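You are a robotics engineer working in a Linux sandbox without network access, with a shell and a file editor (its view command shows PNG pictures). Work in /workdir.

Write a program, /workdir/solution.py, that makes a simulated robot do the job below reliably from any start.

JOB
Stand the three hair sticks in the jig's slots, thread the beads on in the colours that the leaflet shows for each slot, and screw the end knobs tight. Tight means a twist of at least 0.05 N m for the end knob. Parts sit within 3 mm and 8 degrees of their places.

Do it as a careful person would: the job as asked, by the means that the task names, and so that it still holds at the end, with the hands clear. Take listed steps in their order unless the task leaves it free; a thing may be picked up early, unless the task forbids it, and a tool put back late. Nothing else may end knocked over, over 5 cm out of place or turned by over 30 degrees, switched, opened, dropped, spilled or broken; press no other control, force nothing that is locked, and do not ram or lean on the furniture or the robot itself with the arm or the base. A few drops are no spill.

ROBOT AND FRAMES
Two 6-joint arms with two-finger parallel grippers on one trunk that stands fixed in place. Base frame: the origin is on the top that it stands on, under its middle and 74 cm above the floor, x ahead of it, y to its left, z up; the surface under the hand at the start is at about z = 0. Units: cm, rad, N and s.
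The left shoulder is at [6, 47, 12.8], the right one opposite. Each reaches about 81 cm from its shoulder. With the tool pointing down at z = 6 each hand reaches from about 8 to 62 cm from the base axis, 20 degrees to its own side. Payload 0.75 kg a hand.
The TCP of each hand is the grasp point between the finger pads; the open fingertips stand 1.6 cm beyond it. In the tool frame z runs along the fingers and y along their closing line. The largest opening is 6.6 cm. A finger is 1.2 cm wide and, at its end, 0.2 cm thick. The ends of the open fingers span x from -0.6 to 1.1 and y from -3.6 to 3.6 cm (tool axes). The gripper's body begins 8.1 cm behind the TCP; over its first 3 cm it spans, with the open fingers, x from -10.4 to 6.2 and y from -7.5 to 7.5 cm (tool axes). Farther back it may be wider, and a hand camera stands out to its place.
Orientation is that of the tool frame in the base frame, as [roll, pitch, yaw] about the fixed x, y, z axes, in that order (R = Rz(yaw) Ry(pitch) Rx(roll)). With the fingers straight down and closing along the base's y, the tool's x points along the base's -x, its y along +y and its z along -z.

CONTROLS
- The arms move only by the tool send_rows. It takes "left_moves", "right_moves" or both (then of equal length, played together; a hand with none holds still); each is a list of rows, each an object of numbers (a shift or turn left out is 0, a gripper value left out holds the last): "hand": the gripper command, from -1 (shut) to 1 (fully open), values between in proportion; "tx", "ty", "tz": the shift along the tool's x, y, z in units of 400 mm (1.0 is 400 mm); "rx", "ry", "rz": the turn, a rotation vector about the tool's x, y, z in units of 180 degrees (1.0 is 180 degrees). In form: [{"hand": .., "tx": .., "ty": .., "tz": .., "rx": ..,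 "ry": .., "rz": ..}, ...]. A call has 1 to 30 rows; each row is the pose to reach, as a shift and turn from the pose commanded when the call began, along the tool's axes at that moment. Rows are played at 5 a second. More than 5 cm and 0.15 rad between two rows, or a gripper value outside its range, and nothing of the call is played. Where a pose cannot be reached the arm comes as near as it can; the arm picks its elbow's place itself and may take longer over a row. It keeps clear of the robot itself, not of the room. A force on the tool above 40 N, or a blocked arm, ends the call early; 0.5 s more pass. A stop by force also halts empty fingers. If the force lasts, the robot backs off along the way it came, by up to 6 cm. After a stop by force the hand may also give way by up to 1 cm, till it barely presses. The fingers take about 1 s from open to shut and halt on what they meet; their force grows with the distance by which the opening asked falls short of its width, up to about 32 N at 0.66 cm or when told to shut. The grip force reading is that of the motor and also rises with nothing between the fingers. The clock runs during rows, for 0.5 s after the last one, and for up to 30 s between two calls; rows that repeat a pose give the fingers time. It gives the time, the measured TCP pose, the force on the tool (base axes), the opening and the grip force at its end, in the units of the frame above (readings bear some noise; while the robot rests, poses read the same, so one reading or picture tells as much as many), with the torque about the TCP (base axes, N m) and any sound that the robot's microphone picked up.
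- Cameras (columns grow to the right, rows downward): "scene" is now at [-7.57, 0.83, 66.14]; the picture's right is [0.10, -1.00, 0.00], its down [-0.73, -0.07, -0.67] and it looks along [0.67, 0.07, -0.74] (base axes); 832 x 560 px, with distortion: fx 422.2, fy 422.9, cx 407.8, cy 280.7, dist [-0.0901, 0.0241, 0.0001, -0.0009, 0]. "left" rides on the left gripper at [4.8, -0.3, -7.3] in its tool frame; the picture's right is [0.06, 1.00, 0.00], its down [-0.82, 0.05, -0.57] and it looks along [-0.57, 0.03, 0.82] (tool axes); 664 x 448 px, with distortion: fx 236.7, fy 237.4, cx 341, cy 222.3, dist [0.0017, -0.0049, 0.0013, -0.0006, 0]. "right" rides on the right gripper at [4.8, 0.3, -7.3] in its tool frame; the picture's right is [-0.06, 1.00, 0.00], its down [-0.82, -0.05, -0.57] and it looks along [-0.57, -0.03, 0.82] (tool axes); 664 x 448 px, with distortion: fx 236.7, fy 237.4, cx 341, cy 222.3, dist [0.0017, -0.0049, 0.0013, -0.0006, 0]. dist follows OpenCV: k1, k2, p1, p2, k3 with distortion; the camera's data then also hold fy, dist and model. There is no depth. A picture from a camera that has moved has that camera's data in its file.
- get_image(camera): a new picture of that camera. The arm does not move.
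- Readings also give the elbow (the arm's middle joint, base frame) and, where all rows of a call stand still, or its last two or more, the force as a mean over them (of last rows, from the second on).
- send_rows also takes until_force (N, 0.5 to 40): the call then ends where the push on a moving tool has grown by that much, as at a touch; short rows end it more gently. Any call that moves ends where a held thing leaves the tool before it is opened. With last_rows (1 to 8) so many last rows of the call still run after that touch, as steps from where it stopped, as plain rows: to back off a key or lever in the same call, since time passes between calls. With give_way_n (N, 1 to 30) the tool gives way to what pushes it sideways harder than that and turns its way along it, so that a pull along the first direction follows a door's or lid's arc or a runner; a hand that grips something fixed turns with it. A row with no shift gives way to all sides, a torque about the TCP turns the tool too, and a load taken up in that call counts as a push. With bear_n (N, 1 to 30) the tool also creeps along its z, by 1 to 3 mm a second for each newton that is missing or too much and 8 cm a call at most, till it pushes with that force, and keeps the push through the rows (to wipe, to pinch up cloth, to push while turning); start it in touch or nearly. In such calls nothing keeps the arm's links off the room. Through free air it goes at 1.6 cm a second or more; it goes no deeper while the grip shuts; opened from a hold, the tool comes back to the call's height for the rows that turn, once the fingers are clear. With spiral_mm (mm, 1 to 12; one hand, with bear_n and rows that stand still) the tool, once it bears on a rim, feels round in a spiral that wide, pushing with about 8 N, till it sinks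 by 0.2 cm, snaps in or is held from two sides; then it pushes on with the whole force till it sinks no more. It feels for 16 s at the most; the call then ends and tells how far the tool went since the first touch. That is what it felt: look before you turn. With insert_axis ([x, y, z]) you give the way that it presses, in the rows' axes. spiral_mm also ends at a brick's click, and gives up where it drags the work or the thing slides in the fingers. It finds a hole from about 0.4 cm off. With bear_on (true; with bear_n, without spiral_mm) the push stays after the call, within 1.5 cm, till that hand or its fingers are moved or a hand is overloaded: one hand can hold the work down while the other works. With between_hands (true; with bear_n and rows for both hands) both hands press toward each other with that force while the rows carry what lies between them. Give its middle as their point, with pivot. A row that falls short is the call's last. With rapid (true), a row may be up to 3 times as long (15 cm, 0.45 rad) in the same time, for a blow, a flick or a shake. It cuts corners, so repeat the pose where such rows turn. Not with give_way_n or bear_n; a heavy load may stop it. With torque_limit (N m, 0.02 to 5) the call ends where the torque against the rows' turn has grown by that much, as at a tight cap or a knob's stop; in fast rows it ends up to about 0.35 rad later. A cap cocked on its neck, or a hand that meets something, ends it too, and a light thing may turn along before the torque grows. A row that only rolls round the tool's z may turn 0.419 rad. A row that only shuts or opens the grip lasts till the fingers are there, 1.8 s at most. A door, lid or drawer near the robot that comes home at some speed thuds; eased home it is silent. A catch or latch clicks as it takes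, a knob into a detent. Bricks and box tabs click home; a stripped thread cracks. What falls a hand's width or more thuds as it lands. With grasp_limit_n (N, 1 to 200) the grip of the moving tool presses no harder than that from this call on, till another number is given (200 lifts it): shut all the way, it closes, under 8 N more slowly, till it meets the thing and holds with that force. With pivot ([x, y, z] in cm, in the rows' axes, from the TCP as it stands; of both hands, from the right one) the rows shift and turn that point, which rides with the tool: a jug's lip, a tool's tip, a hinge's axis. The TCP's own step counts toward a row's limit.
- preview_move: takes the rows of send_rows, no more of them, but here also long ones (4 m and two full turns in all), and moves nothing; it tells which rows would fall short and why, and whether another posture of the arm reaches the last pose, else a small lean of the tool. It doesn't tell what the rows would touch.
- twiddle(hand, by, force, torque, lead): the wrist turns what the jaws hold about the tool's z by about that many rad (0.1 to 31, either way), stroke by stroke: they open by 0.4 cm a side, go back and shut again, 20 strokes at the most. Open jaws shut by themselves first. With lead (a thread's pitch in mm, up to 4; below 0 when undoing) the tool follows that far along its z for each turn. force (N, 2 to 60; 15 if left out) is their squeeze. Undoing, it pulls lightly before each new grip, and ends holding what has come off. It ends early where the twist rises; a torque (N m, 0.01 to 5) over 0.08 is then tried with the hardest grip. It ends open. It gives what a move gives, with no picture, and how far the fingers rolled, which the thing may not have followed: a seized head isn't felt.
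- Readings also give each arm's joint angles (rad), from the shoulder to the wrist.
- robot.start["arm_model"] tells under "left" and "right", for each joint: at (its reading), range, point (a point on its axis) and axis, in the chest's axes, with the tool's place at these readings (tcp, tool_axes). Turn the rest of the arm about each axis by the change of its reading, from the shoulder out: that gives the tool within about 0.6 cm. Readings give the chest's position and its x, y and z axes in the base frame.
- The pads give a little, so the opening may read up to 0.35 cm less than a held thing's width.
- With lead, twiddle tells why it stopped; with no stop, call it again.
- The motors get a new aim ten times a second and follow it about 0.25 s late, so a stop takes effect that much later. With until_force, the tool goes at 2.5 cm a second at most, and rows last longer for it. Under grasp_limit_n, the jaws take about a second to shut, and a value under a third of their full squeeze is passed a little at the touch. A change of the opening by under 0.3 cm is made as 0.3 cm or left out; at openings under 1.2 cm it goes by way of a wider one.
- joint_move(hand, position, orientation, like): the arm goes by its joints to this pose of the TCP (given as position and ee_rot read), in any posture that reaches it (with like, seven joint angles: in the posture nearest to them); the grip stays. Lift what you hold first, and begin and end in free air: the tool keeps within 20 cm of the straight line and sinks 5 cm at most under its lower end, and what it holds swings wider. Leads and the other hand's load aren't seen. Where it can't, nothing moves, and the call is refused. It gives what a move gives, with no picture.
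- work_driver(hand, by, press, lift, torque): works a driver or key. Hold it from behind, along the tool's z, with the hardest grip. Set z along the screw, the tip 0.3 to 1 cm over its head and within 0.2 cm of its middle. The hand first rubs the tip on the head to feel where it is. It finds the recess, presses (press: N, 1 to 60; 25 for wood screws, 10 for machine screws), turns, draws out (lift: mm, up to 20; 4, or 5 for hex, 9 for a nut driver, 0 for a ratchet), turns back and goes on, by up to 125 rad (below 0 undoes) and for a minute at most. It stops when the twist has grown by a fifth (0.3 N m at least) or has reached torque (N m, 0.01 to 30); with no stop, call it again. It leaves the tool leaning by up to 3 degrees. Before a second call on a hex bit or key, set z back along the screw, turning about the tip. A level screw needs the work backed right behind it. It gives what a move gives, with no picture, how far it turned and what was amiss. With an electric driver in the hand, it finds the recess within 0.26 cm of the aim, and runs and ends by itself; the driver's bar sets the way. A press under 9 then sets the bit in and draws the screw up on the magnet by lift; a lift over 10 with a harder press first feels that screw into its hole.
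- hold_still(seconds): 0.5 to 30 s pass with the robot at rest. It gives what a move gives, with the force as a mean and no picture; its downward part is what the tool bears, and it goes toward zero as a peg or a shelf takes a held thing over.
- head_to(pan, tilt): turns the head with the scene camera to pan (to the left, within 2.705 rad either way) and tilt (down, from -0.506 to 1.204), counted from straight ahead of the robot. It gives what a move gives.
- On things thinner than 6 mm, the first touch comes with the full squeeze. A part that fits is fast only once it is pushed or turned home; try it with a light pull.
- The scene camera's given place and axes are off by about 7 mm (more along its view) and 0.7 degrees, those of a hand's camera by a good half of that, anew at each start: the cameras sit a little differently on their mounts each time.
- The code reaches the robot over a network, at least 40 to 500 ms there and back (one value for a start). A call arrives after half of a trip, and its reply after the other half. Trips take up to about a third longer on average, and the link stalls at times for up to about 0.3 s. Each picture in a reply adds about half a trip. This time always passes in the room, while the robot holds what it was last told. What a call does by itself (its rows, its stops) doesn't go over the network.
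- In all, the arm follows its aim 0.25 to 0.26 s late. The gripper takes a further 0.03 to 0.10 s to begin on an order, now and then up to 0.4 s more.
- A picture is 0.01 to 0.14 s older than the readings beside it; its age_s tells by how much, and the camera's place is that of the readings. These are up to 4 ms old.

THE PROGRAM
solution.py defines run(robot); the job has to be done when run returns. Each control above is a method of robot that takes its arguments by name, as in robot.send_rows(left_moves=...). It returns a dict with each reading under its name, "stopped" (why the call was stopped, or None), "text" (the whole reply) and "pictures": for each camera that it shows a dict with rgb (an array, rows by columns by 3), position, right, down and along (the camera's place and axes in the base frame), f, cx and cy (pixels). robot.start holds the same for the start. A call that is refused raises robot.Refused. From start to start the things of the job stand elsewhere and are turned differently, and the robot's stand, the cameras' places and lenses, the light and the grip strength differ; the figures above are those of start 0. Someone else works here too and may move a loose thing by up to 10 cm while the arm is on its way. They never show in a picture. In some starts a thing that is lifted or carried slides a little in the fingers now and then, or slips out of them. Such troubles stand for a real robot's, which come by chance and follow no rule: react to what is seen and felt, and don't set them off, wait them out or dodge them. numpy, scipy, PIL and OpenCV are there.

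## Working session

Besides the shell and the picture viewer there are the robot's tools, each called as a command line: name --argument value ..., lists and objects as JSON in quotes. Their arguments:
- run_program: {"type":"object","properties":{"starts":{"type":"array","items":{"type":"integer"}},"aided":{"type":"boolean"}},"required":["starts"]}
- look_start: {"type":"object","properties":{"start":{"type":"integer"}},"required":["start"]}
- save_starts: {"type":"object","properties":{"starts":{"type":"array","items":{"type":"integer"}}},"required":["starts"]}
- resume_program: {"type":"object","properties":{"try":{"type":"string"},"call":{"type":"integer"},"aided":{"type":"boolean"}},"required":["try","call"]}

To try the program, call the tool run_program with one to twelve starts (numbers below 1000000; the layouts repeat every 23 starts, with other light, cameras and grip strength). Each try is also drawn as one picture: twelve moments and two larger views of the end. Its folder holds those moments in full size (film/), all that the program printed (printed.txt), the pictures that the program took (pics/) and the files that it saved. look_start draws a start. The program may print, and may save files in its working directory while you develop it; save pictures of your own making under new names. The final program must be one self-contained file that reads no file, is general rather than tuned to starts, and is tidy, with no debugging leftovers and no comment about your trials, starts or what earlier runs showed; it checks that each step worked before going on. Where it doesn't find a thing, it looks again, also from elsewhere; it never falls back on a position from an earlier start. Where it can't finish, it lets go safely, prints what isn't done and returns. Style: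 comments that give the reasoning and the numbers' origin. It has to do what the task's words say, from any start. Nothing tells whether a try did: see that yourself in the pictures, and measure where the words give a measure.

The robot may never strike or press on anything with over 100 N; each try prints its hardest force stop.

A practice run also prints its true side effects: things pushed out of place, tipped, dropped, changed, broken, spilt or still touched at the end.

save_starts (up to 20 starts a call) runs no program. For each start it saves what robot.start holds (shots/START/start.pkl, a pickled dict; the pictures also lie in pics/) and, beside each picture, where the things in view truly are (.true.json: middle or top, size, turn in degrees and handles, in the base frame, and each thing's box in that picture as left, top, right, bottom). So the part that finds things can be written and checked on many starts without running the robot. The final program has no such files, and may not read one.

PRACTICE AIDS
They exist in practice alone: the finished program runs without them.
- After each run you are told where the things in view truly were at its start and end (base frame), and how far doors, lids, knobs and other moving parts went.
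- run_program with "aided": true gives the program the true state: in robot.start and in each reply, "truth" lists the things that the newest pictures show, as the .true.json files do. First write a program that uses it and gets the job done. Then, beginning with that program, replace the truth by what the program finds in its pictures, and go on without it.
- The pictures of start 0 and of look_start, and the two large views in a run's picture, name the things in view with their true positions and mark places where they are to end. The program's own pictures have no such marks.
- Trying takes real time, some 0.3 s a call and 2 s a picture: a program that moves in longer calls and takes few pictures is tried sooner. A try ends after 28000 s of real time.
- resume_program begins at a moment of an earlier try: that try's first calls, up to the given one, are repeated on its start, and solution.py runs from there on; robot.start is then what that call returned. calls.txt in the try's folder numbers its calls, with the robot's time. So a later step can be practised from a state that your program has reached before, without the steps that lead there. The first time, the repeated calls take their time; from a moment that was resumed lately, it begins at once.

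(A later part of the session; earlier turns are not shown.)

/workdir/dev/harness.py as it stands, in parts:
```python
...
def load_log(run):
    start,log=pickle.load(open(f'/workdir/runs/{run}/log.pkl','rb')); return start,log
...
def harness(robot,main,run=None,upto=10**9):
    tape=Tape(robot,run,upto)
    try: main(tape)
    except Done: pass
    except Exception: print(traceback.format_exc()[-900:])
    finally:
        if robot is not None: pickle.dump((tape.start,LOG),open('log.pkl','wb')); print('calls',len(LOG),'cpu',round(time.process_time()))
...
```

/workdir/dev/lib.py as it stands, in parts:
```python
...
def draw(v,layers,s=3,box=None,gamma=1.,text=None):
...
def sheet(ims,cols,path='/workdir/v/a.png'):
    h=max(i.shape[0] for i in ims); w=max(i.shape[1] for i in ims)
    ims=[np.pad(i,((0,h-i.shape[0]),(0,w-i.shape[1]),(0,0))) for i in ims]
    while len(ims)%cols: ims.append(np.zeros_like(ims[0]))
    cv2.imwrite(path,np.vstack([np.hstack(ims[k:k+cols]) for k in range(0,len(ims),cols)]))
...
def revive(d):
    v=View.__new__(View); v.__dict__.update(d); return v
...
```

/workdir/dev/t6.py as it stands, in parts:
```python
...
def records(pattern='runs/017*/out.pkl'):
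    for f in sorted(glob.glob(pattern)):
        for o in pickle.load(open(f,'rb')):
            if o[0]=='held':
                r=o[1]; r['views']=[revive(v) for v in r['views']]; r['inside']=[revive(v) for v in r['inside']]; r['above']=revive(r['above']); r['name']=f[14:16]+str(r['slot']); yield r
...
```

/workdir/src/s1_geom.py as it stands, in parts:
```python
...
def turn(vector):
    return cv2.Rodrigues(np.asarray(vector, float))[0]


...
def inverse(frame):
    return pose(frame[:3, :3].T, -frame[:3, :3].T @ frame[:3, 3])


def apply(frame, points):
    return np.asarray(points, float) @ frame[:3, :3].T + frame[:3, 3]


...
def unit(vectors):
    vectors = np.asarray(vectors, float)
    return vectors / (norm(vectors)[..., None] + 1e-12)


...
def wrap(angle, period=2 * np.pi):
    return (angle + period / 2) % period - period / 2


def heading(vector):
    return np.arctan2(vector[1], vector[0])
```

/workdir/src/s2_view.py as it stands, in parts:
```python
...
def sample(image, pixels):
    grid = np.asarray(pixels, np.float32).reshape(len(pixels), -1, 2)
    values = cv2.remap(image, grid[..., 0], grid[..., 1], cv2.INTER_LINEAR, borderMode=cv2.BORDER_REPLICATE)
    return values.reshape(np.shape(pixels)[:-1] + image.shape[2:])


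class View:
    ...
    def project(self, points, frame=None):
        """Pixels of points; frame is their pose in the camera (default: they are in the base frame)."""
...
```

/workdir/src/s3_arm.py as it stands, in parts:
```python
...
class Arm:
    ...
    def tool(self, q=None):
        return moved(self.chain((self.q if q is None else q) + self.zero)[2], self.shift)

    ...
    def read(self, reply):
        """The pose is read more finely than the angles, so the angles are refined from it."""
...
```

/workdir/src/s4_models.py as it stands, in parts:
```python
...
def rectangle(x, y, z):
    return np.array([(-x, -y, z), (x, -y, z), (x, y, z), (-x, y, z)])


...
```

```bash
cd /workdir; cat src/s9_parts.py src/s9b_pins.py src/s9z_run.py
```

```text
# ---------------------------------------------------------------- beads and knobs on the table

LOOKALIKE = {"yellow": "knob", "knob": "yellow"}
# Tilts of the hand for taking a part, by size: a far part needs the hand to lean outwards, a
# near one inwards. Beyond these the camera or the box opposite it comes down on the table.
TILTS = (0, 0.15, -0.15, 0.3, -0.3, 0.45, -0.45, 0.58, -0.58)


def around(point, radius):
    return point[0] - radius, point[0] + radius, point[1] - radius, point[1] + radius


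def colour_match(view, frame, kind):
    """How much a part's near side has its kind's colour, 0 to 1; frame is its pose in the camera."""
    eye = inverse(frame)[:3, 3]
    points = np.vstack([ring(0.7, z, 12, heading(eye))[[-1, 0, 1]] for z in (-0.25, 0.25)] + [ring(0.5, 0.55, 6)])
    return float(likeness(np.median(tones(sample(view.image, view.project(points, frame))), 0), kind))


class Stock:
    """Keeps track of the loose parts, and looks for those that are missing."""

    def __init__(self, bench):
        self.bench, self.room = bench, bench.room

    @property
    def parts(self):
        return [thing for thing in self.room.things if isinstance(thing, Part)]

    def enter(self, part):
        self.room.things[part] = post_points(*part.place[:2], 0.85, 1.5)

    def update(self, views, area=WORK_AREA):
        """Enters what the views show; returns the known parts that they show."""
        tall, seen = [cloud for name, cloud in self.room.things.items() if not isinstance(name, Part)], []
        for found in find_parts(views, tall, area):
            part = min(self.parts, key=lambda known: norm(known.place - found.place), default=found)
            if norm(part.place - found.place) > 1.3 or part in seen:
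                part = found
            elif found.score > part.score:
                part.kind, part.frame, part.score = found.kind, found.frame, found.score
            self.enter(part)
            seen.append(part)
        return seen

    def searches(self):
        """Ever wider looks: by the head, then by the left hand from above and from the far side."""
        bench = self.bench
        yield bench.overview()
        for yaw in (0, -1.6, 1.6):
            for x, y in ((3, 0), (8, 20), (6, -20), (-12, -8), (-12, 14), (-12, -28), (0, 32), (-22, -5)):
                yield bench.look_at(bench.left, apply(bench.jig, (x, y, 0)), 26, yaw)

    def choose(self, kind):
        """The likeliest part of a kind. The longer the search, the less likely it has to be."""
        def rank(part):
            return part.score * 0.4 ** part.failures * {kind: 1, LOOKALIKE.get(kind): 0.45}.get(part.kind, 0)

        searches = self.searches()
        for enough in np.r_[0.4, 0.4, [0.35] * 7, [0.25] * 8, [0.15] * 8, 0.02]:
            best = max(self.parts, key=rank, default=None)
            if best and rank(best) > enough:
                return best
            view = next(searches, None)
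            if view:
                note("search", kind, [(part.kind, part.score, part.place[:2]) for part in self.update([view]) if part.kind == kind])
                self.update([view])
        raise Trouble(f"no {kind} part was found")

    def identify(self, view, part):
        """Settles from close by what a part is and how it stands. Returns whether it is one at all."""
        best = 0, None
        for kind in {part.kind, LOOKALIKE.get(part.kind, part.kind)}:
            sides = SHAPES[kind][2]
            for yaw in np.arange(0, 2 * np.pi / sides - 0.01, np.pi / 6) if sides else [0]:
                guess = Part(kind, flat(*part.place[:2], yaw, BEAD / 2))
                fit = Fit(guess.edges(), [(view, view.camera)], guess.frame,
                          [0.3, 0.3, 0.1, 0, 0, 0.2 * bool(sides)], (14, 4, 2, 1.5))
                colour = colour_match(view, inverse(view.camera) @ fit.frame, kind)
                note("  is it", kind, fit.support, fit.count, colour, fit.frame[:3, 3] - part.place)
                if colour > 0.1 and fit.support > best[0]:
                    best = fit.support, kind, fit.frame
        if best[0] < 0.6:
            return False
        part.kind, part.frame, part.score = best[1], best[2], 1.0
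        self.enter(part)
        return True


class Picker:
    """Picks parts off the table, and moves those that the left hand cannot take upright."""

    def __init__(self, bench, stock):
        self.bench, self.room, self.stock = bench, bench.room, stock
        self.held = None                    # the part in a hand

    @staticmethod
    def grasp(part, yaw, tilt):
        """The tool pose with the part between the fingertips and these just clear of the table."""
        # A knob has to sit on the wrist's axis to be turned, and high, to leave the fingers off the beads.
        x, gap = (0.05, 0.35) if part.kind == "knob" and tilt == 0 else (0.3 + 0.25 * tilt, 0.2 - 0.1 * abs(tilt))
        corner = max((0.79 - x) * np.sin(tilt), (-0.19 - x) * np.sin(tilt))
        depth = (part.place[2] - gap - corner) / np.cos(tilt)
        return pointing_down(part.place, yaw, tilt) @ pose(position=(-x, 0, depth - FINGERTIP))

    def plan(self, arm, part, tilts):
        """The yaw and tilt that take a part with the most room and the least tilt, or None."""
        period = 2 * np.pi / (part.sides or 24)
        first = heading(part.frame[:, 0]) if part.sides else 0
        outward = heading(part.place - arm.shoulder)
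        best = 0, None
        for tilt in tilts:
            for yaw in wrap(first + period * np.arange(part.sides or 24)):
                cost = abs(tilt) + 0.1 * abs(wrap(yaw - outward))
                if 2 - cost < best[0]:
                    continue
                tool = self.grasp(part, yaw, tilt)
                path = [arm.solve(back(tool, distance)) for distance in (0, 3, 6)]
                if all(q is not None for q in path):
                    gap = self.room.clearance(arm, path, part.width + 1.2, without=[part])
                    if gap > 0.25 and 1 + min(gap, 1) - cost > best[0]:
                        best = 1 + min(gap, 1) - cost, (yaw, tilt)
        return best[1]

    def approach(self, arm, part, way):
        """Looks at a part from 6 cm off. Returns whether it is there."""
        self.bench.travel(arm, back(self.grasp(part, *way), 6), part.width + 1.2)
        view = self.bench.look(arm)
        part.score = 0.0
        self.stock.update([view], around(part.place, 7))
        if self.stock.identify(view, part):
            return True
        note("not there", part.kind, part.place, part.score)
        if part.score == 0:
            del self.room.things[part]
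        return False

    def pick(self, arm, part, yaw, tilt):
        bench, opening = self.bench, part.width + 1.2
        bench.travel(arm, back(self.grasp(part, yaw, tilt), 5), opening)
        arm.go(back(self.grasp(part, yaw, tilt), 2.5), speed=1.2)
        view = bench.look(arm)
        fit = Fit(part.edges(), [(view, view.camera)], part.frame,
                  [0.15, 0.15, 0.1, 0, 0, 0.1 * bool(part.sides)], (8, 4, 2, 1.5))
        note("close", part.kind, fit.support, fit.count, fit.frame[:3, 3] - part.place)
        if fit.support < 0.55:
            raise Trouble(f"the {part.kind} part is no longer in place")
        part.frame = fit.frame
        if part.sides:
            yaw += wrap(heading(part.frame[:, 0]) - yaw, 2 * np.pi / part.sides)
        tool = self.grasp(part, yaw, tilt)
        arm.reach(back(tool, 1.1), 0.2)
        arm.reach(tool, (0.1, 0.2, 0.13), 0.4)
        held = inverse(arm.tool()) @ part.frame
        arm.grip(0, grasp_limit_n=15)
        note("grip", arm.miss(tool), arm.width, arm.squeeze)
        if not arm.holds(part.width):
            arm.grip(opening)
            raise Trouble(f"the fingers missed the {part.kind} part")
        arm.go(back(arm.tool(), 3), speed=1.5, free=False)
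        del self.room.things[part]
        self.held = Part(part.kind, pose(held[:3, :3], held[:3, 3] * [1, 0, 1]))
        bench.load = (-0.8, 1.4, -1, 1, 0, 2)

    def sight_held(self, arm, view):
        """Fits the part between the fingers and blanks it for whatever is looked for next."""
        part = self.held
        for slack in (1, 2.5):              # the second time allows for a slide in the fingers
            fit = Fit(part.edges(True), [(view, arm.mount)], part.frame,
                      slack * np.array([0.15, 0.04, 0.1, 0.02, 0.06, 0.04]), (10 * slack, 4, 2, 1.5),
                      pivot=pose(position=part.place))
            note("held", fit.support, fit.count, fit.frame[:3, 3], fit.frame[:3, 3] - part.place, fit.frame[:3, 2])
            if fit.support > 0.55:
                part.frame = fit.frame
                break
        pixels = view.project(part.outline * 1.15, inverse(arm.mount) @ part.frame)
        cv2.fillConvexPoly(view.free, cv2.convexHull(np.int32(pixels)), 0)
        return fit.support > 0.55

    def setting_down(self, arm, spot, yaw):
        """The tool pose that stands the held part on a spot of the table."""
        axis = self.held.frame[:3, 2]
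        tool = pointing_down((0, 0, 0), yaw, np.clip(np.arctan2(-axis[0], -axis[2]), TILTS[-1], TILTS[-2]))
        fingertips = np.vstack([finger_corners(arm.width, side)[:2] for side in (-1, 1)])
        lowest = min(apply(tool @ self.held.frame, self.held.outline)[:, 2].min(), apply(tool, fingertips)[:, 2].min())
        return moved(tool, np.r_[spot - apply(tool, self.held.place)[:2], 0.05 - lowest])

    def free_spot(self, arm):
        """The nearest pose for setting the part down where the left hand has room and reach for it."""
        low = np.vstack([cloud[cloud[:, 2] < 6, :2] for cloud in self.room.things.values()])
        spots = apply(self.bench.jig, [(x, y, 0) for x in range(-22, 10, 2) for y in range(-24, 22, 2)])[:, :2]
        for spot in sorted(spots, key=lambda spot: norm(spot - arm.tool()[:2, 3])):
            if 32 < norm(spot - self.bench.left.shoulder[:2]) < 51 and spot[0] > 14 and norm(low - spot).min() > 3.5:
                tool = self.setting_down(arm, spot, heading(spot - arm.shoulder[:2]))
                path = [arm.solve(back(tool, distance)) for distance in (0, 2.5, 5)]
                if all(q is not None for q in path) and self.room.clearance(arm, path, 3.0, self.bench.load) > 1:
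                    return tool
        raise Trouble("there is no free spot to set a part down")

    def put_down(self, arm):
        bench, part = self.bench, self.held
        for _ in range(4):
            tool = self.free_spot(arm)
            bench.travel(arm, back(tool, 5))
            view, spot = bench.look(arm), apply(tool, part.place)
            self.sight_held(arm, view)
            if all(norm(other.place - spot) > 3 for other in self.stock.update([view], around(spot, 5))):
                break
        tool = self.setting_down(arm, spot[:2], heading(tool[:, 1]) - np.pi / 2)
        arm.go(back(tool, 1.2), speed=1.2)
        arm.reach(tool, (0.3, 0.3, 0.15), 0.4)
        note("put", arm.miss(tool), spot)
        part.frame = arm.tool() @ part.frame
        arm.grip(part.width + 1.2)
        self.held = bench.load = None
        part.frame = flat(*part.place[:2], heading(part.frame[:, 0]), BEAD / 2)
        self.stock.enter(part)
        arm.go(back(tool, 5), speed=1.5)

    def way_for(self, part):
        """The arm, yaw and tilt for a part. The right arm serves only where the left does not reach."""
        bench = self.bench
        for arm in bench.arms:
            way = self.plan(arm, part, TILTS[:1]) or self.plan(arm, part, TILTS[1:])
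            if way and arm not in bench.calibrated:
                self.stock.update(bench.calibrate(arm))
                way = self.plan(arm, part, TILTS)
            if way:
                return arm, way
        return None, None

    def fetch(self, kind):
        """Ends with a part of the kind upright in the left hand."""
        bench = self.bench
        for _ in range(12):
            part = self.stock.choose(kind)
            part.failures += 1
            # Which way its flat sides face is seen only from close by; till then it counts as round.
            first_arm, way = self.way_for(part)
            if not way and part.sides:
                part.frame = part.frame @ flat(0, 0, np.pi / part.sides)
                first_arm, way = self.way_for(part)
            note("fetch", kind, part.kind, part.score, part.place[:2], first_arm and first_arm.side, way)
            if not way or not self.approach(first_arm, part, way):
                continue
            arm, way = self.way_for(part)
            if part.kind != kind:
                part.failures = 0
            elif way and (arm is first_arm or self.approach(arm, part, way)):
                self.pick(arm, part, *way)
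                if arm is bench.left and way[1] == 0:
                    return
                self.put_down(arm)
        raise Trouble(f"no {kind} part could be taken")


# ---------------------------------------------------------------- beads and knobs on the sticks

LAYERS = 4
BEAD_FLOOR = 10.2       # along a stick, where the lowest bead rests on the collar
STROKE = 2.8            # the last joint turns by 3.05 either way; turning down tightens


def bead_on(stick, layer):
    return stick @ pose(position=(0, 0, BEAD_FLOOR + BEAD * (layer + 0.5)))


def side_match(view, frame, kind):
    """How much the near wall of a bead at frame has a kind's colour, 0 to 1."""
    eye = inverse(frame) @ view.camera[:, 3]
    points = np.vstack([ring(0.75, z, 12, heading(eye))[[-1, 0, 1]] for z in (-0.2, 0.1, 0.3)])
    return float(likeness(np.median(tones(sample(view.image, view.project(apply(frame, points)))), 0), kind))


class Pins:
    """Threads beads on the standing sticks and screws the knobs on, all with the left hand."""

    def __init__(self, bench, picker, pattern):
        self.bench, self.arm, self.picker, self.pattern = bench, bench.left, picker, pattern
        self.turned = {}                    # by slot, how far a knob that has caught its thread was turned

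    def seated(self, slot):
        return self.bench.jig @ flat(0, SLOTS[slot], 0, SEAT)

    def sight_pin(self, view, slot, beads):
        """The stick leans a little in its slot, so the pin is found afresh for every part."""
        bare = BEAD_FLOOR + 0.05 + BEAD * beads
        pieces = [BRASS_WORK[0], lathe((0.182, bare), (0.182, 14.93))] if beads < LAYERS else [
            lathe((0.19, bare), (0.19, 15.36), (0.08, STICK_LENGTH))]
        fit = Fit(solid_edges(pieces, spacing=1.0), [(view, view.camera)], self.seated(slot),
                  [0.1, 0.1, 0.01, 0.02, 0.02, 0], (16, 6, 2, 1.5), brass_inside)
        note("pin", fit.support, fit.count, apply(inverse(self.seated(slot)) @ fit.frame, (0, 0, STICK_LENGTH)), fit.frame[:3, 2])
        if fit.support < 0.15:
            raise Trouble(f"the pin in slot {slot + 1} was not made out")
        return fit.frame

    def over_pin(self, stick, height):
        """The tool pose that holds the part's foot on the pin's line, height above its tip."""
        part = self.picker.held
        level = pointing_down((0, 0, 0), heading(self.bench.jig[:, 0]))[:3, :3]
        rotation = swing(level @ part.frame[:3, 2], stick[:3, 2]) @ level
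        return pose(rotation, apply(stick, (0, 0, STICK_LENGTH + height)) - rotation @ apply(part.frame, (0, 0, -0.6)))

    def aim(self, slot, beads):
        """Part and pin are seen in one picture, so the camera's and the arm's errors mostly cancel."""
        bench, arm, stick = self.bench, self.arm, self.seated(slot)
        bench.travel(arm, self.over_pin(stick, 4.5))
        arm.reach(self.over_pin(stick, 3.5), 0.2)
        view = bench.look(arm)
        if not self.picker.sight_held(arm, view):
            raise Trouble("the part was not made out in the hand")
        stick = self.sight_pin(view, slot, beads)
        arm.go(self.over_pin(stick, 1.5), speed=0.6)
        arm.reach(self.over_pin(stick, 0.45), (0.06, 0.06, 0.2), 0.4)
        note("aimed", arm.miss(self.over_pin(stick, 0.45)))
        return stick

    def bead_is_on(self, slot, layer):
        bench, arm, kind = self.bench, self.arm, self.pattern[slot][layer]
        stick = self.seated(slot)
        bench.travel(arm, pointing_down(apply(stick, (0, 0, STICK_LENGTH + 4.5)), heading(stick[:, 0])), 3.0)
        view = bench.look(arm)
        bead = Part(kind, bead_on(stick, layer))
        fits = [Fit(solid_edges([bead.outline], spacing=1.5), [(view, view.camera)], bead.frame @ flat(0, 0, yaw),
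                    [0.25, 0.25, 0.05, 0.02, 0.02, 0.2], (12, 4, 2, 1.5)) for yaw in ((0, 0.5, 1) if bead.sides else (0,))]
        fit = max(fits, key=lambda fit: fit.support)
        # Only the bead's own top can give its colour on both sides of the pin.
        top = [likeness(tones(sample(view.image, view.project(apply(bead.frame, [(x, y, 0.6) for x in (-0.15, 0, 0.15)])
                                                              + (fit.frame - bead.frame)[:3, 3]))), kind).mean() for y in (-0.45, 0.45)]
        note("on", kind, fit.support, side_match(view, fit.frame, kind), top, (fit.frame - bead.frame)[:3, 3])
        return fit.support > 0.45 and side_match(view, fit.frame, kind) > 0.15

    def thread(self, slot, layer):
        """Slides the held bead down to its seat. The soft arm lags its command if the bead sits on the tip."""
        bench, arm = self.bench, self.arm
        stick = self.aim(slot, layer)
        seat = BEAD_FLOOR + BEAD * layer + 0.3 - STICK_LENGTH
        for height in [h for h in (-0.5, -1.0, -1.5, -2.4, -3.6) if h > seat + 0.3] + [seat]:
            arm.go(self.over_pin(stick, height), speed=0.4, free=False)
            note("  down", height, arm.miss(self.over_pin(stick, height)))
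            if arm.miss(self.over_pin(stick, height))[2] < -0.6:
                raise Trouble("the bead did not slide down the pin")
        bench.look(arm)
        clear = self.over_pin(stick, 2.9)
        arm.grip(2.8)
        self.picker.held = bench.load = None
        arm.go(clear, speed=1.5)
        self.bench.room.things["stood", slot] = stick_points(stick[:3, 3], 0.8, 16.7)

    def start_knob(self, slot):
        """Presses the knob on the thread and turns it. It has caught if the beads rise with it."""
        bench, arm = self.bench, self.arm
        stick = self.aim(slot, LAYERS)
        arm.grip(0, grasp_limit_n=200)
        arm.go(self.over_pin(stick, -0.45), speed=0.25, free=False)
        pressed, start = arm.tool(), arm.q[5]
        note("pressed", arm.miss(self.over_pin(stick, -0.45)), arm.reply["left_force"])
        arm.roll(-STROKE, 0.25, torque_limit=0.05)
        arm.relax()
        rest = arm.tool()
        arm.go(moved(rest, BEAD * UP), speed=0.4, free=False)
        view, rise = bench.look(arm), arm.tool()[2, 3] - pressed[2, 3]
        shift = (arm.tool() @ self.picker.held.frame - pressed @ self.picker.held.frame)[:3, 3]
        stayed, risen = (np.mean([side_match(view, bead_on(moved(stick, s), layer), self.pattern[slot][layer])
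                                  for layer in range(LAYERS)]) for s in (0, shift))
        note("caught?", rise, stayed, risen)
        if risen < stayed:
            raise Trouble("the knob did not catch the thread")
        self.turned[slot] = start - arm.q[5]
        arm.go(rest, speed=0.4, free=False)
        self.picker.held = bench.load = None
        self.bench.room.things["stood", slot] = stick_points(stick[:3, 3], 0.8, 18.1)

    def take_knob(self, slot, raised):
        """Shuts the fingers on a knob that is on its pin, with the wrist turned back for a stroke."""
        bench, arm, stick = self.bench, self.arm, self.seated(slot)
        # The knob starts 0.4 above the beads and needs about 38 rad to come down on them.
        foot = BEAD_FLOOR + LAYERS * BEAD + 0.4 * max(0, 1 - self.turned[slot] / 38)
        knob = Part("knob", stick @ pose(position=(0, 0, foot + 0.6)))
        level = SEAT + BEAD_FLOOR + LAYERS * BEAD + 0.42 + raised + FINGERTIP
        if norm(arm.tool()[:3, 3] - knob.place) > 2:
            bench.travel(arm, pointing_down(knob.place + 4.5 * UP), 3.2)
            arm.go(pointing_down(np.r_[knob.place[:2], level]), speed=0.8)
        arm.grip(3.2)
        arm.roll(STROKE, 0.4)
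        view = bench.look(arm)
        fit = Fit(knob.edges(), [(view, view.camera)], knob.frame, [0.3, 0.3, 0.05, 0.02, 0.02, 0], (16, 4, 2, 1.5))
        note("knob", fit.support, colour_match(view, inverse(view.camera) @ fit.frame, "knob"), fit.frame[:3, 3] - knob.place)
        if fit.support < 0.4:
            raise Trouble("the knob was not made out on its pin")
        tool = pointing_down(np.r_[fit.frame[:2, 3], level], heading(arm.tool()[:, 1]) - np.pi / 2)
        arm.reach(tool @ pose(position=(-0.05, 0, 0)), (0.08, 0.15, 0.12), 0.3)
        arm.grip(0, grasp_limit_n=200)
        note("regrip", arm.miss(tool), arm.width, arm.squeeze)
        arm.relax()

    def tighten(self, slot):
        """Strokes till the twist rises, then slow turns well past the 0.05 N m asked.

        The fingers slip at about 0.13 N m, so they stop at 0.09."""
        arm, raised = self.arm, 0.0
        try:
            for _ in range(16):
                self.take_knob(slot, raised)
                if not arm.holds(1.27):     # wider than a squeezed knob: the fingers are on the top bead
                    raised += 0.15 * (arm.width > 1)
                    continue
                start = arm.q[5]
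                free = arm.roll(1 - STROKE, 0.22, torque_limit=0.04) and arm.roll(-STROKE, 0.1, torque_limit=0.04)
                self.turned[slot] += start - arm.q[5]
                note("stroke", free, self.turned[slot], arm.width, arm.reply["left_ft_torque"][2])
                if not free and arm.q[5] > 1 - STROKE and self.snug():
                    return
        finally:
            arm.grip(3.2)
        raise Trouble("the knob did not come tight")

    def snug(self):
        """Tight means that the twist twice ends a slow turn, and at the same angle."""
        arm, ends = self.arm, []
        for _ in range(2):
            arm.roll(min(arm.command[5] + 0.25, 2.95), 0.1)
            if arm.roll(max(arm.command[5] - 1.2, -2.95), 0.05, torque_limit=0.09):
                note("snug: no stop", arm.q[5], arm.reply["left_ft_torque"][2])
                return False
            ends.append(arm.q[5])
            note("snug", arm.q[5], arm.width, arm.reply["left_ft_torque"][2])
        arm.roll(min(arm.command[5] + 0.22, 2.95), 0.1)       # back to the middle of the blade's play in its slot
        return abs(ends[0] - ends[1]) < 0.3 and arm.holds(1.27)


# ---------------------------------------------------------------- the job

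class Job:
    def __init__(self, robot):
        self.robot, self.bench = robot, Bench(robot)
        self.sticks, self.stock = Sticks(self.bench), Stock(self.bench)
        self.picker, self.pins = Picker(self.bench, self.stock), None
        # The leaflet's order: all sticks, then the beads layer by layer, then the knobs.
        self.to_do = ([("find the kit and read the leaflet", self.survey, ())]
                      + [(f"stand a stick in slot {slot + 1}", self.stand, (slot,)) for slot in (2, 1, 0)]
                      + [(f"thread bead {layer + 1} in slot {slot + 1}", self.thread, (slot, layer))
                         for layer in range(LAYERS) for slot in range(3)]
                      + [(f"screw the knob tight in slot {slot + 1}", self.screw, (slot,)) for slot in range(3)])

    def survey(self, attempt):
        bench = self.bench
        scene = bench.prepare()
        if not self.sticks.find(scene):
            raise Trouble("the rack was not found")
        self.stock.update([scene] + bench.calibrate(bench.left))
        note("stock", [(part.kind, part.score, part.place[:2].round()) for part in self.stock.parts])
        self.pins = Pins(bench, self.picker, read_leaflet(bench))

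    def stand(self, attempt, slot):
        self.sticks.stand(slot)

    def supply(self, attempt, kind):
        """A part that has failed twice is set down and taken afresh."""
        for arm in self.bench.arms:
            if self.picker.held and arm.holds() and (attempt % 2 == 0 or arm is self.bench.right
                                                     or self.picker.held.frame[2, 2] > -0.93):
                self.picker.put_down(arm)
        if not self.picker.held:
            self.picker.fetch(kind)

    def thread(self, attempt, slot, layer):
        if attempt and not self.picker.held and self.pins.bead_is_on(slot, layer):
            return
        self.supply(attempt, self.pins.pattern[slot][layer])
        self.pins.thread(slot, layer)
        if not self.pins.bead_is_on(slot, layer):
            raise Trouble("the bead is not on the stick")

    def screw(self, attempt, slot):
        if slot not in self.pins.turned:
            self.supply(attempt, "knob")
            self.pins.start_knob(slot)
        self.pins.tighten(slot)
        self.draw_back()

    def draw_back(self):
        """Straight up is clear everywhere, also with a bead on its pin or a stick in its slot."""
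        bench = self.bench
        if not any(arm.holds() for arm in bench.arms):
            self.picker.held = self.sticks.held = bench.load = None
        for arm in bench.arms:
            height = arm.tool()[2, 3]
            if height < 21.5:
                arm.follow(bench.room.lift(arm, arm.q, 22 if height > 9 else height + 5), speed=1.5, free=False)

    def work(self):
        while self.to_do:
            what, step, arguments = self.to_do[0]
            note("==", what, self.bench.left.reply["time_s"], checkpoint(self))
            for attempt in range(7):
                try:
                    step(attempt, *arguments)
                    break
                except (Trouble, self.robot.Refused) as trouble:
                    print(f"While trying to {what}: {trouble}.")
                    note("TROUBLE", trouble)
                    self.draw_back()
            else:
                return
            self.to_do.pop(0)

    def finish(self):
        for arm in self.bench.arms:
            if self.picker.held and arm.holds():
                self.picker.put_down(arm)
        for arm in self.bench.arms:
            self.bench.park(arm)


def run(robot):
    job = Job(robot)
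    for stage in (job.work, job.finish):
        try:
            stage()
        except (Trouble, robot.Refused) as trouble:
            print(f"Gave up: {trouble}.")
    print("Not done: " + "; ".join(what for what, _, _ in job.to_do) if job.to_do else "The job is done.")
```

```bash
cd /workdir; cat > dev/t7.py <<'EOF'
exec(open('/workdir/dev/t6.py').read().split("if __name__")[0])
ims=[]
for r in list(records('runs/018*/out.pkl'))[::2]:
    for w in r['scene']:
        w=revive(w); S=w.tool@r['held']; u=w.project(apply(S,(0,0,5)))
        eye=(inverse(S)@w.camera[:,3])[:3]
        box=(u[0]-35,u[1]-60,u[0]+35,u[1]+50)
        ims.append(draw(w,[w.project(apply(S,[(0,0,0),(0,0,9.2)]))],3,box,text='%s %d'%(r['name'],np.degrees(heading(eye)))))
sheet(ims[:24],6)
print(eye)
EOF
python dev/t7.py
```

```text
[-23.96 -13.17  14.97]
```

View /workdir/v/a.png

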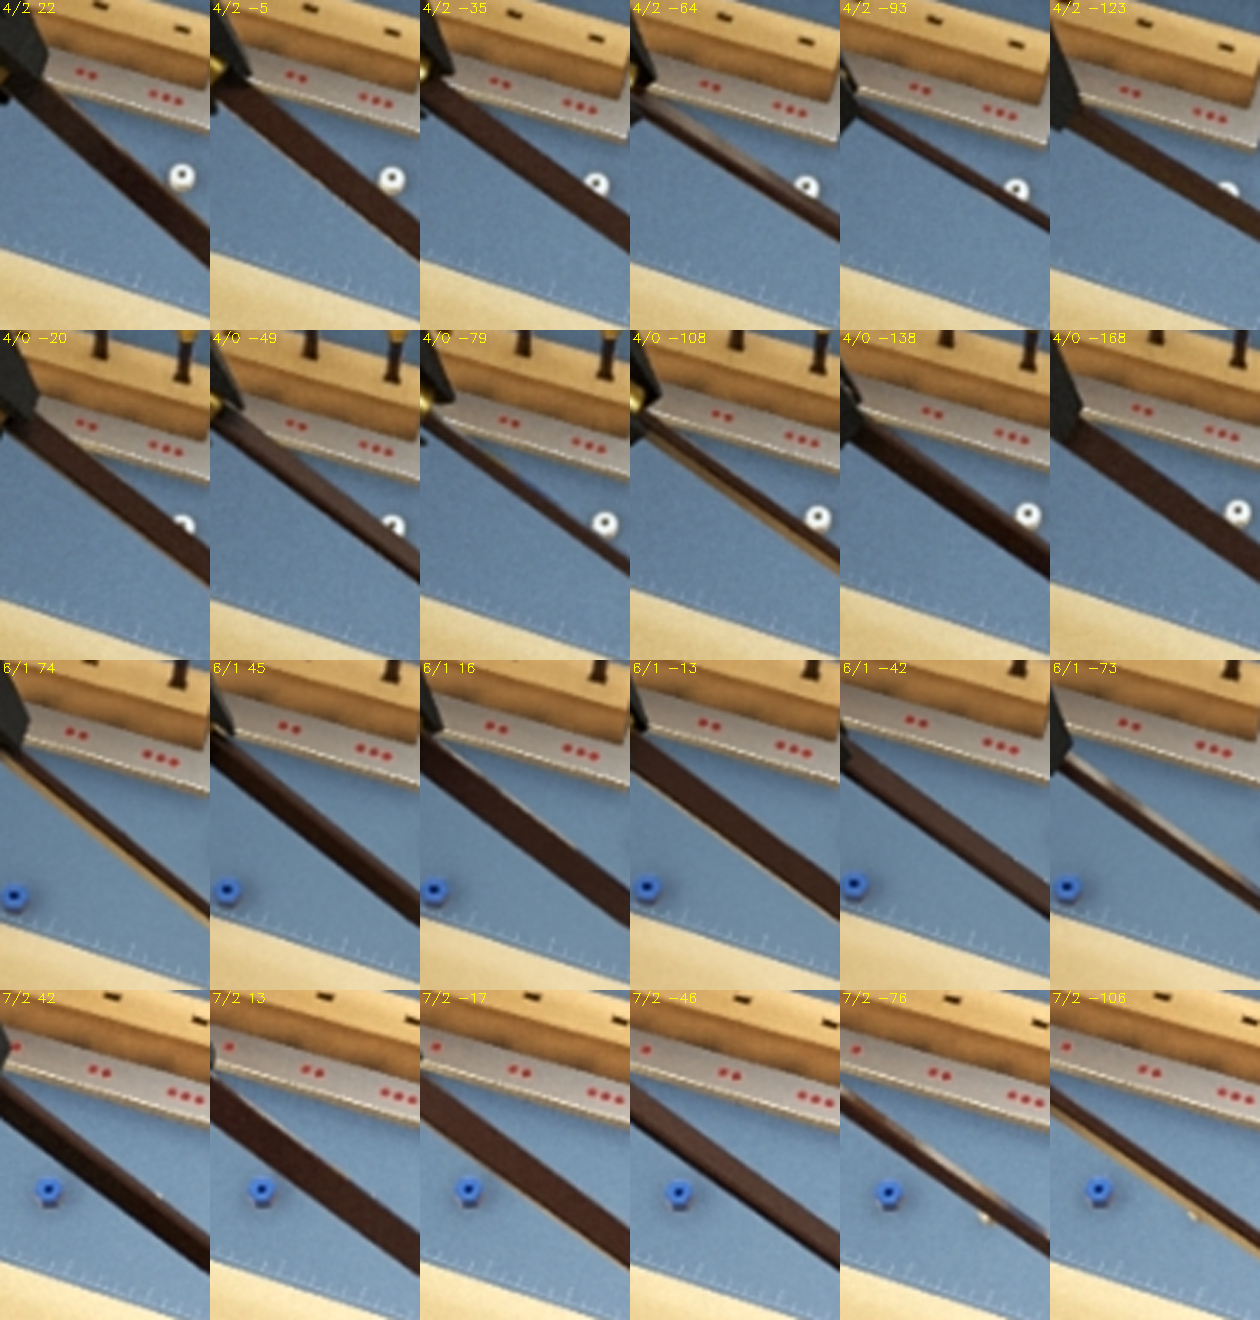

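```bash
cd /workdir; cat > dev/t8.py <<'EOF'
exec(open('/workdir/dev/t6.py').read().split("if __name__")[0])
def blade_width(view, stick):
    eye = (inverse(stick) @ view.camera[:, 3])[:3]
    across, gap = unit(np.cross(UP, eye)), 0.025
    along, offsets = np.linspace(1.5, 7.5, 25)[:, None], np.arange(-3, 3, gap)
    profiles = []
    for slope in np.arange(-0.12, 0.12, 0.006):
        points = along[..., None] * UP + (offsets + slope * (along - 4.5))[..., None] * across
        colours = sample(view.image, view.project(apply(stick, points)))
        blue = colours[..., 2] - colours[..., 0]
        mat = np.percentile(blue, 80)
        cover = np.clip((0.9 * mat - blue) / (0.9 * mat + 10), 0, 1)
        profiles.append(cv2.morphologyEx(np.float32(cover), cv2.MORPH_TOPHAT, np.ones((1, 49))))
    profiles=np.array(profiles)
    score = ndimage.gaussian_filter1d(profiles.mean(1) ** 3, 0.3 / gap, axis=1)
    k, middle = np.unravel_index(score.argmax(), score.shape)
    return across, gap * np.median(profiles[k][:, np.abs(offsets - offsets[middle]) < 0.65].sum(1)), k, offsets[middle]
for r in records('runs/018*/out.pkl'):
    W=[revive(w) for w in r['scene']]; t=time.time()
    A,w,k,o=map(np.array,zip(*[blade_width(v,v.tool@r['held']) for v in W]))
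    yaws=np.radians(np.arange(-90,90,.5))
    model=np.array([np.ptp(A@turn([0,0,y])@SECTION.T,axis=1) for y in yaws])
    e=(model-w).std(1); i=e.argmin()
    print(r['name'],np.degrees(yaws[i]).round(1),e[i].round(3),w,(w-model[i]),k,o,round(time.time()-t,2))
EOF
python dev/t8.py
```

```text
4/2 -1.0 0.031 [0.9  0.91 0.87 0.73 0.43 0.8 ] [0.09 0.1  0.09 0.15 0.1  0.17] [23 18 21 20 18 20] [0.47 0.45 0.45 0.42 0.47 0.42] 0.13
4/1 -0.5 0.031 [0.41 0.74 0.88 0.89 0.86 0.77] [0.11 0.14 0.09 0.09 0.06 0.15] [23 22 25 21 19 19] [0.52 0.45 0.42 0.37 0.4  0.4 ] 0.13
4/0 7.0 0.054 [0.8  0.78 0.46 0.72 0.85 0.92] [-0.01  0.15  0.12  0.15  0.07  0.11] [22 19 19 18 17 17] [0.47 0.47 0.42 0.45 0.5  0.45] 0.13
6/2 5.5 0.037 [0.88 0.97 0.77 0.46 0.67 0.8 ] [0.07 0.15 0.11 0.08 0.12 0.04] [22 21 20 20 21 20] [0.22 0.25 0.3  0.27 0.22 0.32] 0.13
6/1 2.0 0.033 [0.66 0.79 0.93 0.98 0.81 0.61] [0.16 0.07 0.1  0.15 0.1  0.14] [23 23 24 21 21 22] [0.17 0.22 0.22 0.22 0.3  0.3 ] 0.13
6/0 -1.5 0.021 [0.86 0.7  0.4  0.76 0.93 0.9 ] [0.08 0.11 0.08 0.12 0.13 0.09] [23 21 21 20 19 20] [0.22 0.27 0.32 0.32 0.32 0.32] 0.13
7/2 0.5 0.033 [0.82 0.95 0.99 0.8  0.61 0.67] [0.09 0.13 0.17 0.11 0.16 0.18] [21 20 19 20 20 19] [-0.1  -0.13 -0.1  -0.13 -0.03 -0.08] 0.13
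7/1 2.0 0.027 [0.64 0.64 0.8  0.96 0.99 0.84] [0.17 0.18 0.1  0.14 0.16 0.13] [20 20 20 20 15 18] [-0.13 -0.15 -0.05 -0.   -0.05  0.02] 0.13
7/0 -1.5 0.02 [0.92 0.92 0.76 0.41 0.76 0.96] [0.11 0.13 0.15 0.11 0.15 0.17] [21 20 19 19 18 18] [-0.1  -0.1  -0.08 -0.   -0.03 -0.03] 0.13
```

```bash
cd /workdir; python - <<'EOF'
import re
s=open('dev/t8.py').read()
s=s.split("for r in records")[0]+'''
R=list(records('runs/018*/out.pkl'))
D=[[np.array(x) for x in zip(*[blade_width(v,v.tool@r['held']) for v in map(revive,r['scene'])])] for r in R]
yaws=np.radians(np.arange(-90,90,.5))
for name,sec in (('bevel',SECTION),('b2',np.vstack([rectangle(.15,.32,0),rectangle(.07,.4,0)])),('rect',rectangle(.15,.4,0)),('b3',np.vstack([rectangle(.16,.36,0),rectangle(.12,.39,0)]))):
  for sc in (.02,.04,1):
    o=[];q=[]
    for A,w,_,_ in D:
        e=w-np.array([np.ptp(A@turn([0,0,y])@sec.T,axis=1) for y in yaws])
        c=np.min([np.log1p(((e-b)/sc)**2).mean(1) for b in np.arange(0,.25,.005)],0)
        o.append(np.degrees(yaws[c.argmin()])); q.append(e[c.argmin()].std())
    print(name,sc,np.array(o),np.mean(q).round(3))
'''
exec(s)
EOF
```

```text
bevel 0.02 [-6.   2.  19.5  7.  -1.  -2.5  1.5  3.  -1.5] 0.038
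bevel 0.04 [-1.5  1.   6.   6.5  2.5 -2.   0.5  2.5 -1.5] 0.032
bevel 1 [-1.  -0.5  7.   5.5  2.  -1.5  0.5  2.  -1.5] 0.032
b2 0.02 [-5.   1.  18.   5.   0.  -3.5 -1.5  0.5 -1.5] 0.036
b2 0.04 [-4.5  0.5 17.   6.5  1.  -3.  -0.5  1.5 -1.5] 0.035
b2 1 [-2.  -0.5  8.   5.5  2.  -2.5  0.5  1.5 -1.5] 0.033
rect 0.02 [ 2.5 -4.5  6.5  6.5  3.  -1.   1.   3.  -1. ] 0.039
rect 0.04 [ 0.5 -3.   6.   6.5  3.5 -1.   1.5  3.  -1. ] 0.038
rect 1 [ 0.5 -2.5  5.   5.   2.5 -0.5  0.5  2.  -1. ] 0.037
b3 0.02 [-2.  -1.   7.5  7.   3.  -0.5  1.5  2.5 -1.5] 0.032
b3 0.04 [-1.5 -1.   7.   6.5  3.  -1.5  1.5  2.5 -1.5] 0.032
b3 1 [-1.  -1.   6.5  6.   2.5 -2.   1.   2.  -1.5] 0.032
```

```bash
cd /workdir; python - <<'EOF'
s=open('dev/t8.py').read()
s=s.split("for r in records")[0]+'''
R=list(records('runs/018*/out.pkl'))
rows=[]
for r in R:
    for v in map(revive,r['scene']):
        A,w,_,_=blade_width(v,v.tool@r['held'])
        rows.append((np.degrees(wrap(heading(A)-np.pi/2,np.pi)),w,w-np.ptp(A@SECTION.T),r['name']))
rows.sort()
print(' '.join('%d:%.2f(%.2f,%s)'%x for x in rows))
'''
exec(s)
EOF
```

```text
-79:0.46(0.04,4/0) -77:0.46(0.02,6/2) -76:0.61(0.16,7/2) -73:0.61(0.12,6/1) -72:0.64(0.15,7/1) -64:0.73(0.15,4/2) -63:0.70(0.13,6/0) -61:0.76(0.16,7/0) -59:0.77(0.16,4/1) -49:0.78(0.10,4/0) -47:0.77(0.07,6/2) -46:0.80(0.11,7/2) -42:0.81(0.08,6/1) -42:0.84(0.12,7/1) -35:0.87(0.10,4/2) -34:0.86(0.08,6/0) -31:0.92(0.14,7/0) -29:0.86(0.06,4/1) -20:0.80(-0.02,4/0) -17:0.97(0.15,6/2) -17:0.99(0.17,7/2) -13:0.98(0.15,6/1) -11:0.99(0.16,7/1) -5:0.91(0.09,4/2) -4:0.90(0.09,6/0) -2:0.92(0.11,7/0) 0:0.89(0.09,4/1) 11:0.88(0.06,6/2) 11:0.92(0.10,4/0) 13:0.95(0.13,7/2) 16:0.93(0.10,6/1) 18:0.96(0.14,7/1) 22:0.90(0.09,4/2) 25:0.93(0.12,6/0) 28:0.96(0.16,7/0) 30:0.88(0.09,4/1) 41:0.85(0.11,4/0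) 42:0.82(0.09,7/2) 43:0.80(0.08,6/2) 45:0.79(0.08,6/1) 47:0.80(0.11,7/1) 55:0.76(0.11,6/0) 56:0.80(0.16,4/2) 58:0.76(0.14,7/0) 60:0.74(0.13,4/1) 71:0.72(0.21,4/0) 72:0.67(0.17,6/2) 73:0.67(0.18,7/2) 74:0.66(0.18,6/1) 78:0.64(0.20,7/1) 86:0.40(0.06,6/0) 86:0.43(0.09,4/2) 88:0.41(0.09,7/0) 89:0.41(0.10,4/1)
```

```bash
cd /workdir; for s in 4 6; do grep -v -e drift -e grip runs/018_start$s/notes.txt | cut -c1-220; done; python - <<'EOF'
exec(open('/workdir/dev/harness.py').read())
for run in ('018_start4','018_start6'):
    last=None
    for i,(n,k,r,j) in enumerate(load_log(run)[1]):
        for t in r.get('truth',[]):
            if 'stick' in t['name'] and t['foot_top_z'][0]>6: print(run,i,t['name'],t['yaw'],t['tilt'],np.round(np.degrees(r.get('left_ee_rot',[0,0,0])),0)) if n=='get_image' and (t['name'][-1]) and abs(t['tilt'])<20 else None
EOF
```

```text
8| rack 0.67 [34.05 40.9 ] 0.00
22| calibrated 7 7 [ 0.06  0.01 -0.53  1.62 -0.53  2.27] [-0.07  1.07 -0.  ] 0.65
24| leaflet view True
24| leaflet view False
26| leaflet view True
37| show [ 1.61 -0.4   1.58 -0.02  1.09 -0.05] [ 4.53 11.23 42.14]
61| point [-0.14  0.06] 0.88
75| 2 0.76 -68 0 [[0.01 0.01 0.19] [-0.05  0.1  -0.58] 0.09 -0.00 -0.06 -0.09 -0.12 -0.08] 1.40 -89.00
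89| show [ 1.61 -0.4   1.57 -0.03  1.09 -0.04] [ 4.51 11.23 42.42]
113| point [-0.42  0.16] 0.78
127| 1 0.77 -134 0 [[-0.01 -0.01  0.35] [-0.01  0.   -0.32] -0.13 -0.01 0.00 0.04 0.01 -0.02] 1.30 -90.00
141| show [ 1.6  -0.41  1.58 -0.03  1.08 -0.05] [ 4.61 11.39 42.6 ]
165| point [-0.24 -0.  ] 0.74
181| 0 0.77 -24 0 [[-0.   -0.03  0.31] [ 0.03 -0.   -0.31] -0.06 -0.06 -0.03 -0.02 -0.10 -0.13] 1.40 -90.00
8| rack 0.67 [25.35 40.45] 0.31
22| calibrated 7 7 [ 0.18  0.03 -0.22 -0.46  0.52 -1.  ] [ 0.2   0.62 -0.01] 0.89
24| leaflet view True
24| leaflet view False
26| leaflet view True
37| show [ 1.62 -0.41  1.57 -0.    1.08  0.03] [ 4.54 10.98 42.16]
61| point [ 0.02 -0.02] 0.86
68| 2 0.79 -55 0 [[ 0.02 -0.04  0.4 ] [ 0.18 -0.24  0.1 ] -0.78] 5.60 -90.00
82| 2 0.79 -55 0.12 [[ 0.2  -0.19  0.37] [ 0.15 -0.14 -0.3 ] -0.13 -0.18 -0.16 -0.20 -0.12 -0.06] 1.30 -90.00
96| show [ 1.62 -0.41  1.58  0.    1.07  0.02] [ 4.54 11.01 42.06]
120| point [0.04 0.06] 0.92
135| 1 0.81 -119 0 [[-0.07  0.06  0.3 ] [-0.04  0.01 -0.33] -0.36 -0.85 -1.19 -1.30 -1.16 -1.55] 1.20 -90.00
149| show [ 1.62 -0.41  1.58  0.    1.07  0.02] [ 4.48 11.01 42.02]
173| point [ 0.02 -0.04] 0.76
190| 0 0.82 -9 0 [[0.06 0.01 0.39] [ 0.04 -0.11 -0.28] -0.04 -0.00 0.01 0.00 -0.08 -0.08] 1.30 -90.00
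018_start4 50 hair stick -67.0 6 [0. 0. 0.]
018_start4 52 hair stick -66.0 6 [0. 0. 0.]
018_start4 54 hair stick -67.0 6 [0. 0. 0.]
018_start4 56 hair stick -67.0 6 [0. 0. 0.]
018_start4 58 hair stick -66.0 6 [0. 0. 0.]
018_start4 60 hair stick -67.0 6 [0. 0. 0.]
018_start4 63 hair stick -89.0 0 [0. 0. 0.]
018_start4 102 hair stick -133.0 1 [0. 0. 0.]
018_start4 104 hair stick -133.0 2 [0. 0. 0.]
018_start4 106 hair stick -132.0 2 [0. 0. 0.]
018_start4 108 hair stick -132.0 2 [0. 0. 0.]
018_start4 110 hair stick -132.0 2 [0. 0. 0.]
018_start4 112 hair stick -133.0 1 [0. 0. 0.]
018_start4 115 hair stick -90.0 0 [0. 0. 0.]
018_start4 154 hair stick -22.0 1 [0. 0. 0.]
018_start4 156 hair stick -22.0 1 [0. 0. 0.]
018_start4 158 hair stick -22.0 1 [0. 0. 0.]
018_start4 160 hair stick -23.0 1 [0. 0. 0.]
018_start4 162 hair stick -22.0 1 [0. 0. 0.]
018_start4 164 hair stick -23.0 1 [0. 0. 0.]
018_start4 167 hair stick -90.0 1 [0. 0. 0.]
018_start6 50 hair stick -55.0 1 [0. 0. 0.]
018_start6 52 hair stick -55.0 1 [0. 0. 0.]
018_start6 54 hair stick -55.0 1 [0. 0. 0.]
018_start6 56 hair stick -55.0 1 [0. 0. 0.]
018_start6 58 hair stick -55.0 1 [0. 0. 0.]
018_start6 60 hair stick -55.0 1 [0. 0. 0.]
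018_start6 63 hair stick -90.0 1 [0. 0. 0.]
018_start6 109 hair stick -119.0 2 [0. 0. 0.]
018_start6 111 hair stick -119.0 2 [0. 0. 0.]
018_start6 113 hair stick -119.0 2 [0. 0. 0.]
018_start6 115 hair stick -119.0 2 [0. 0. 0.]
018_start6 117 hair stick -119.0 2 [0. 0. 0.]
018_start6 119 hair stick -119.0 2 [0. 0. 0.]
018_start6 122 hair stick -90.0 0 [0. 0. 0.]
018_start6 162 hair stick -9.0 2 [0. 0. 0.]
018_start6 164 hair stick -9.0 3 [0. 0. 0.]
018_start6 166 hair stick -8.0 3 [0. 0. 0.]
018_start6 168 hair stick -8.0 3 [0. 0. 0.]
018_start6 170 hair stick -8.0 3 [0. 0. 0.]
018_start6 172 hair stick -9.0 3 [0. 0. 0.]
018_start6 175 hair stick -90.0 1 [0. 0. 0.]
```

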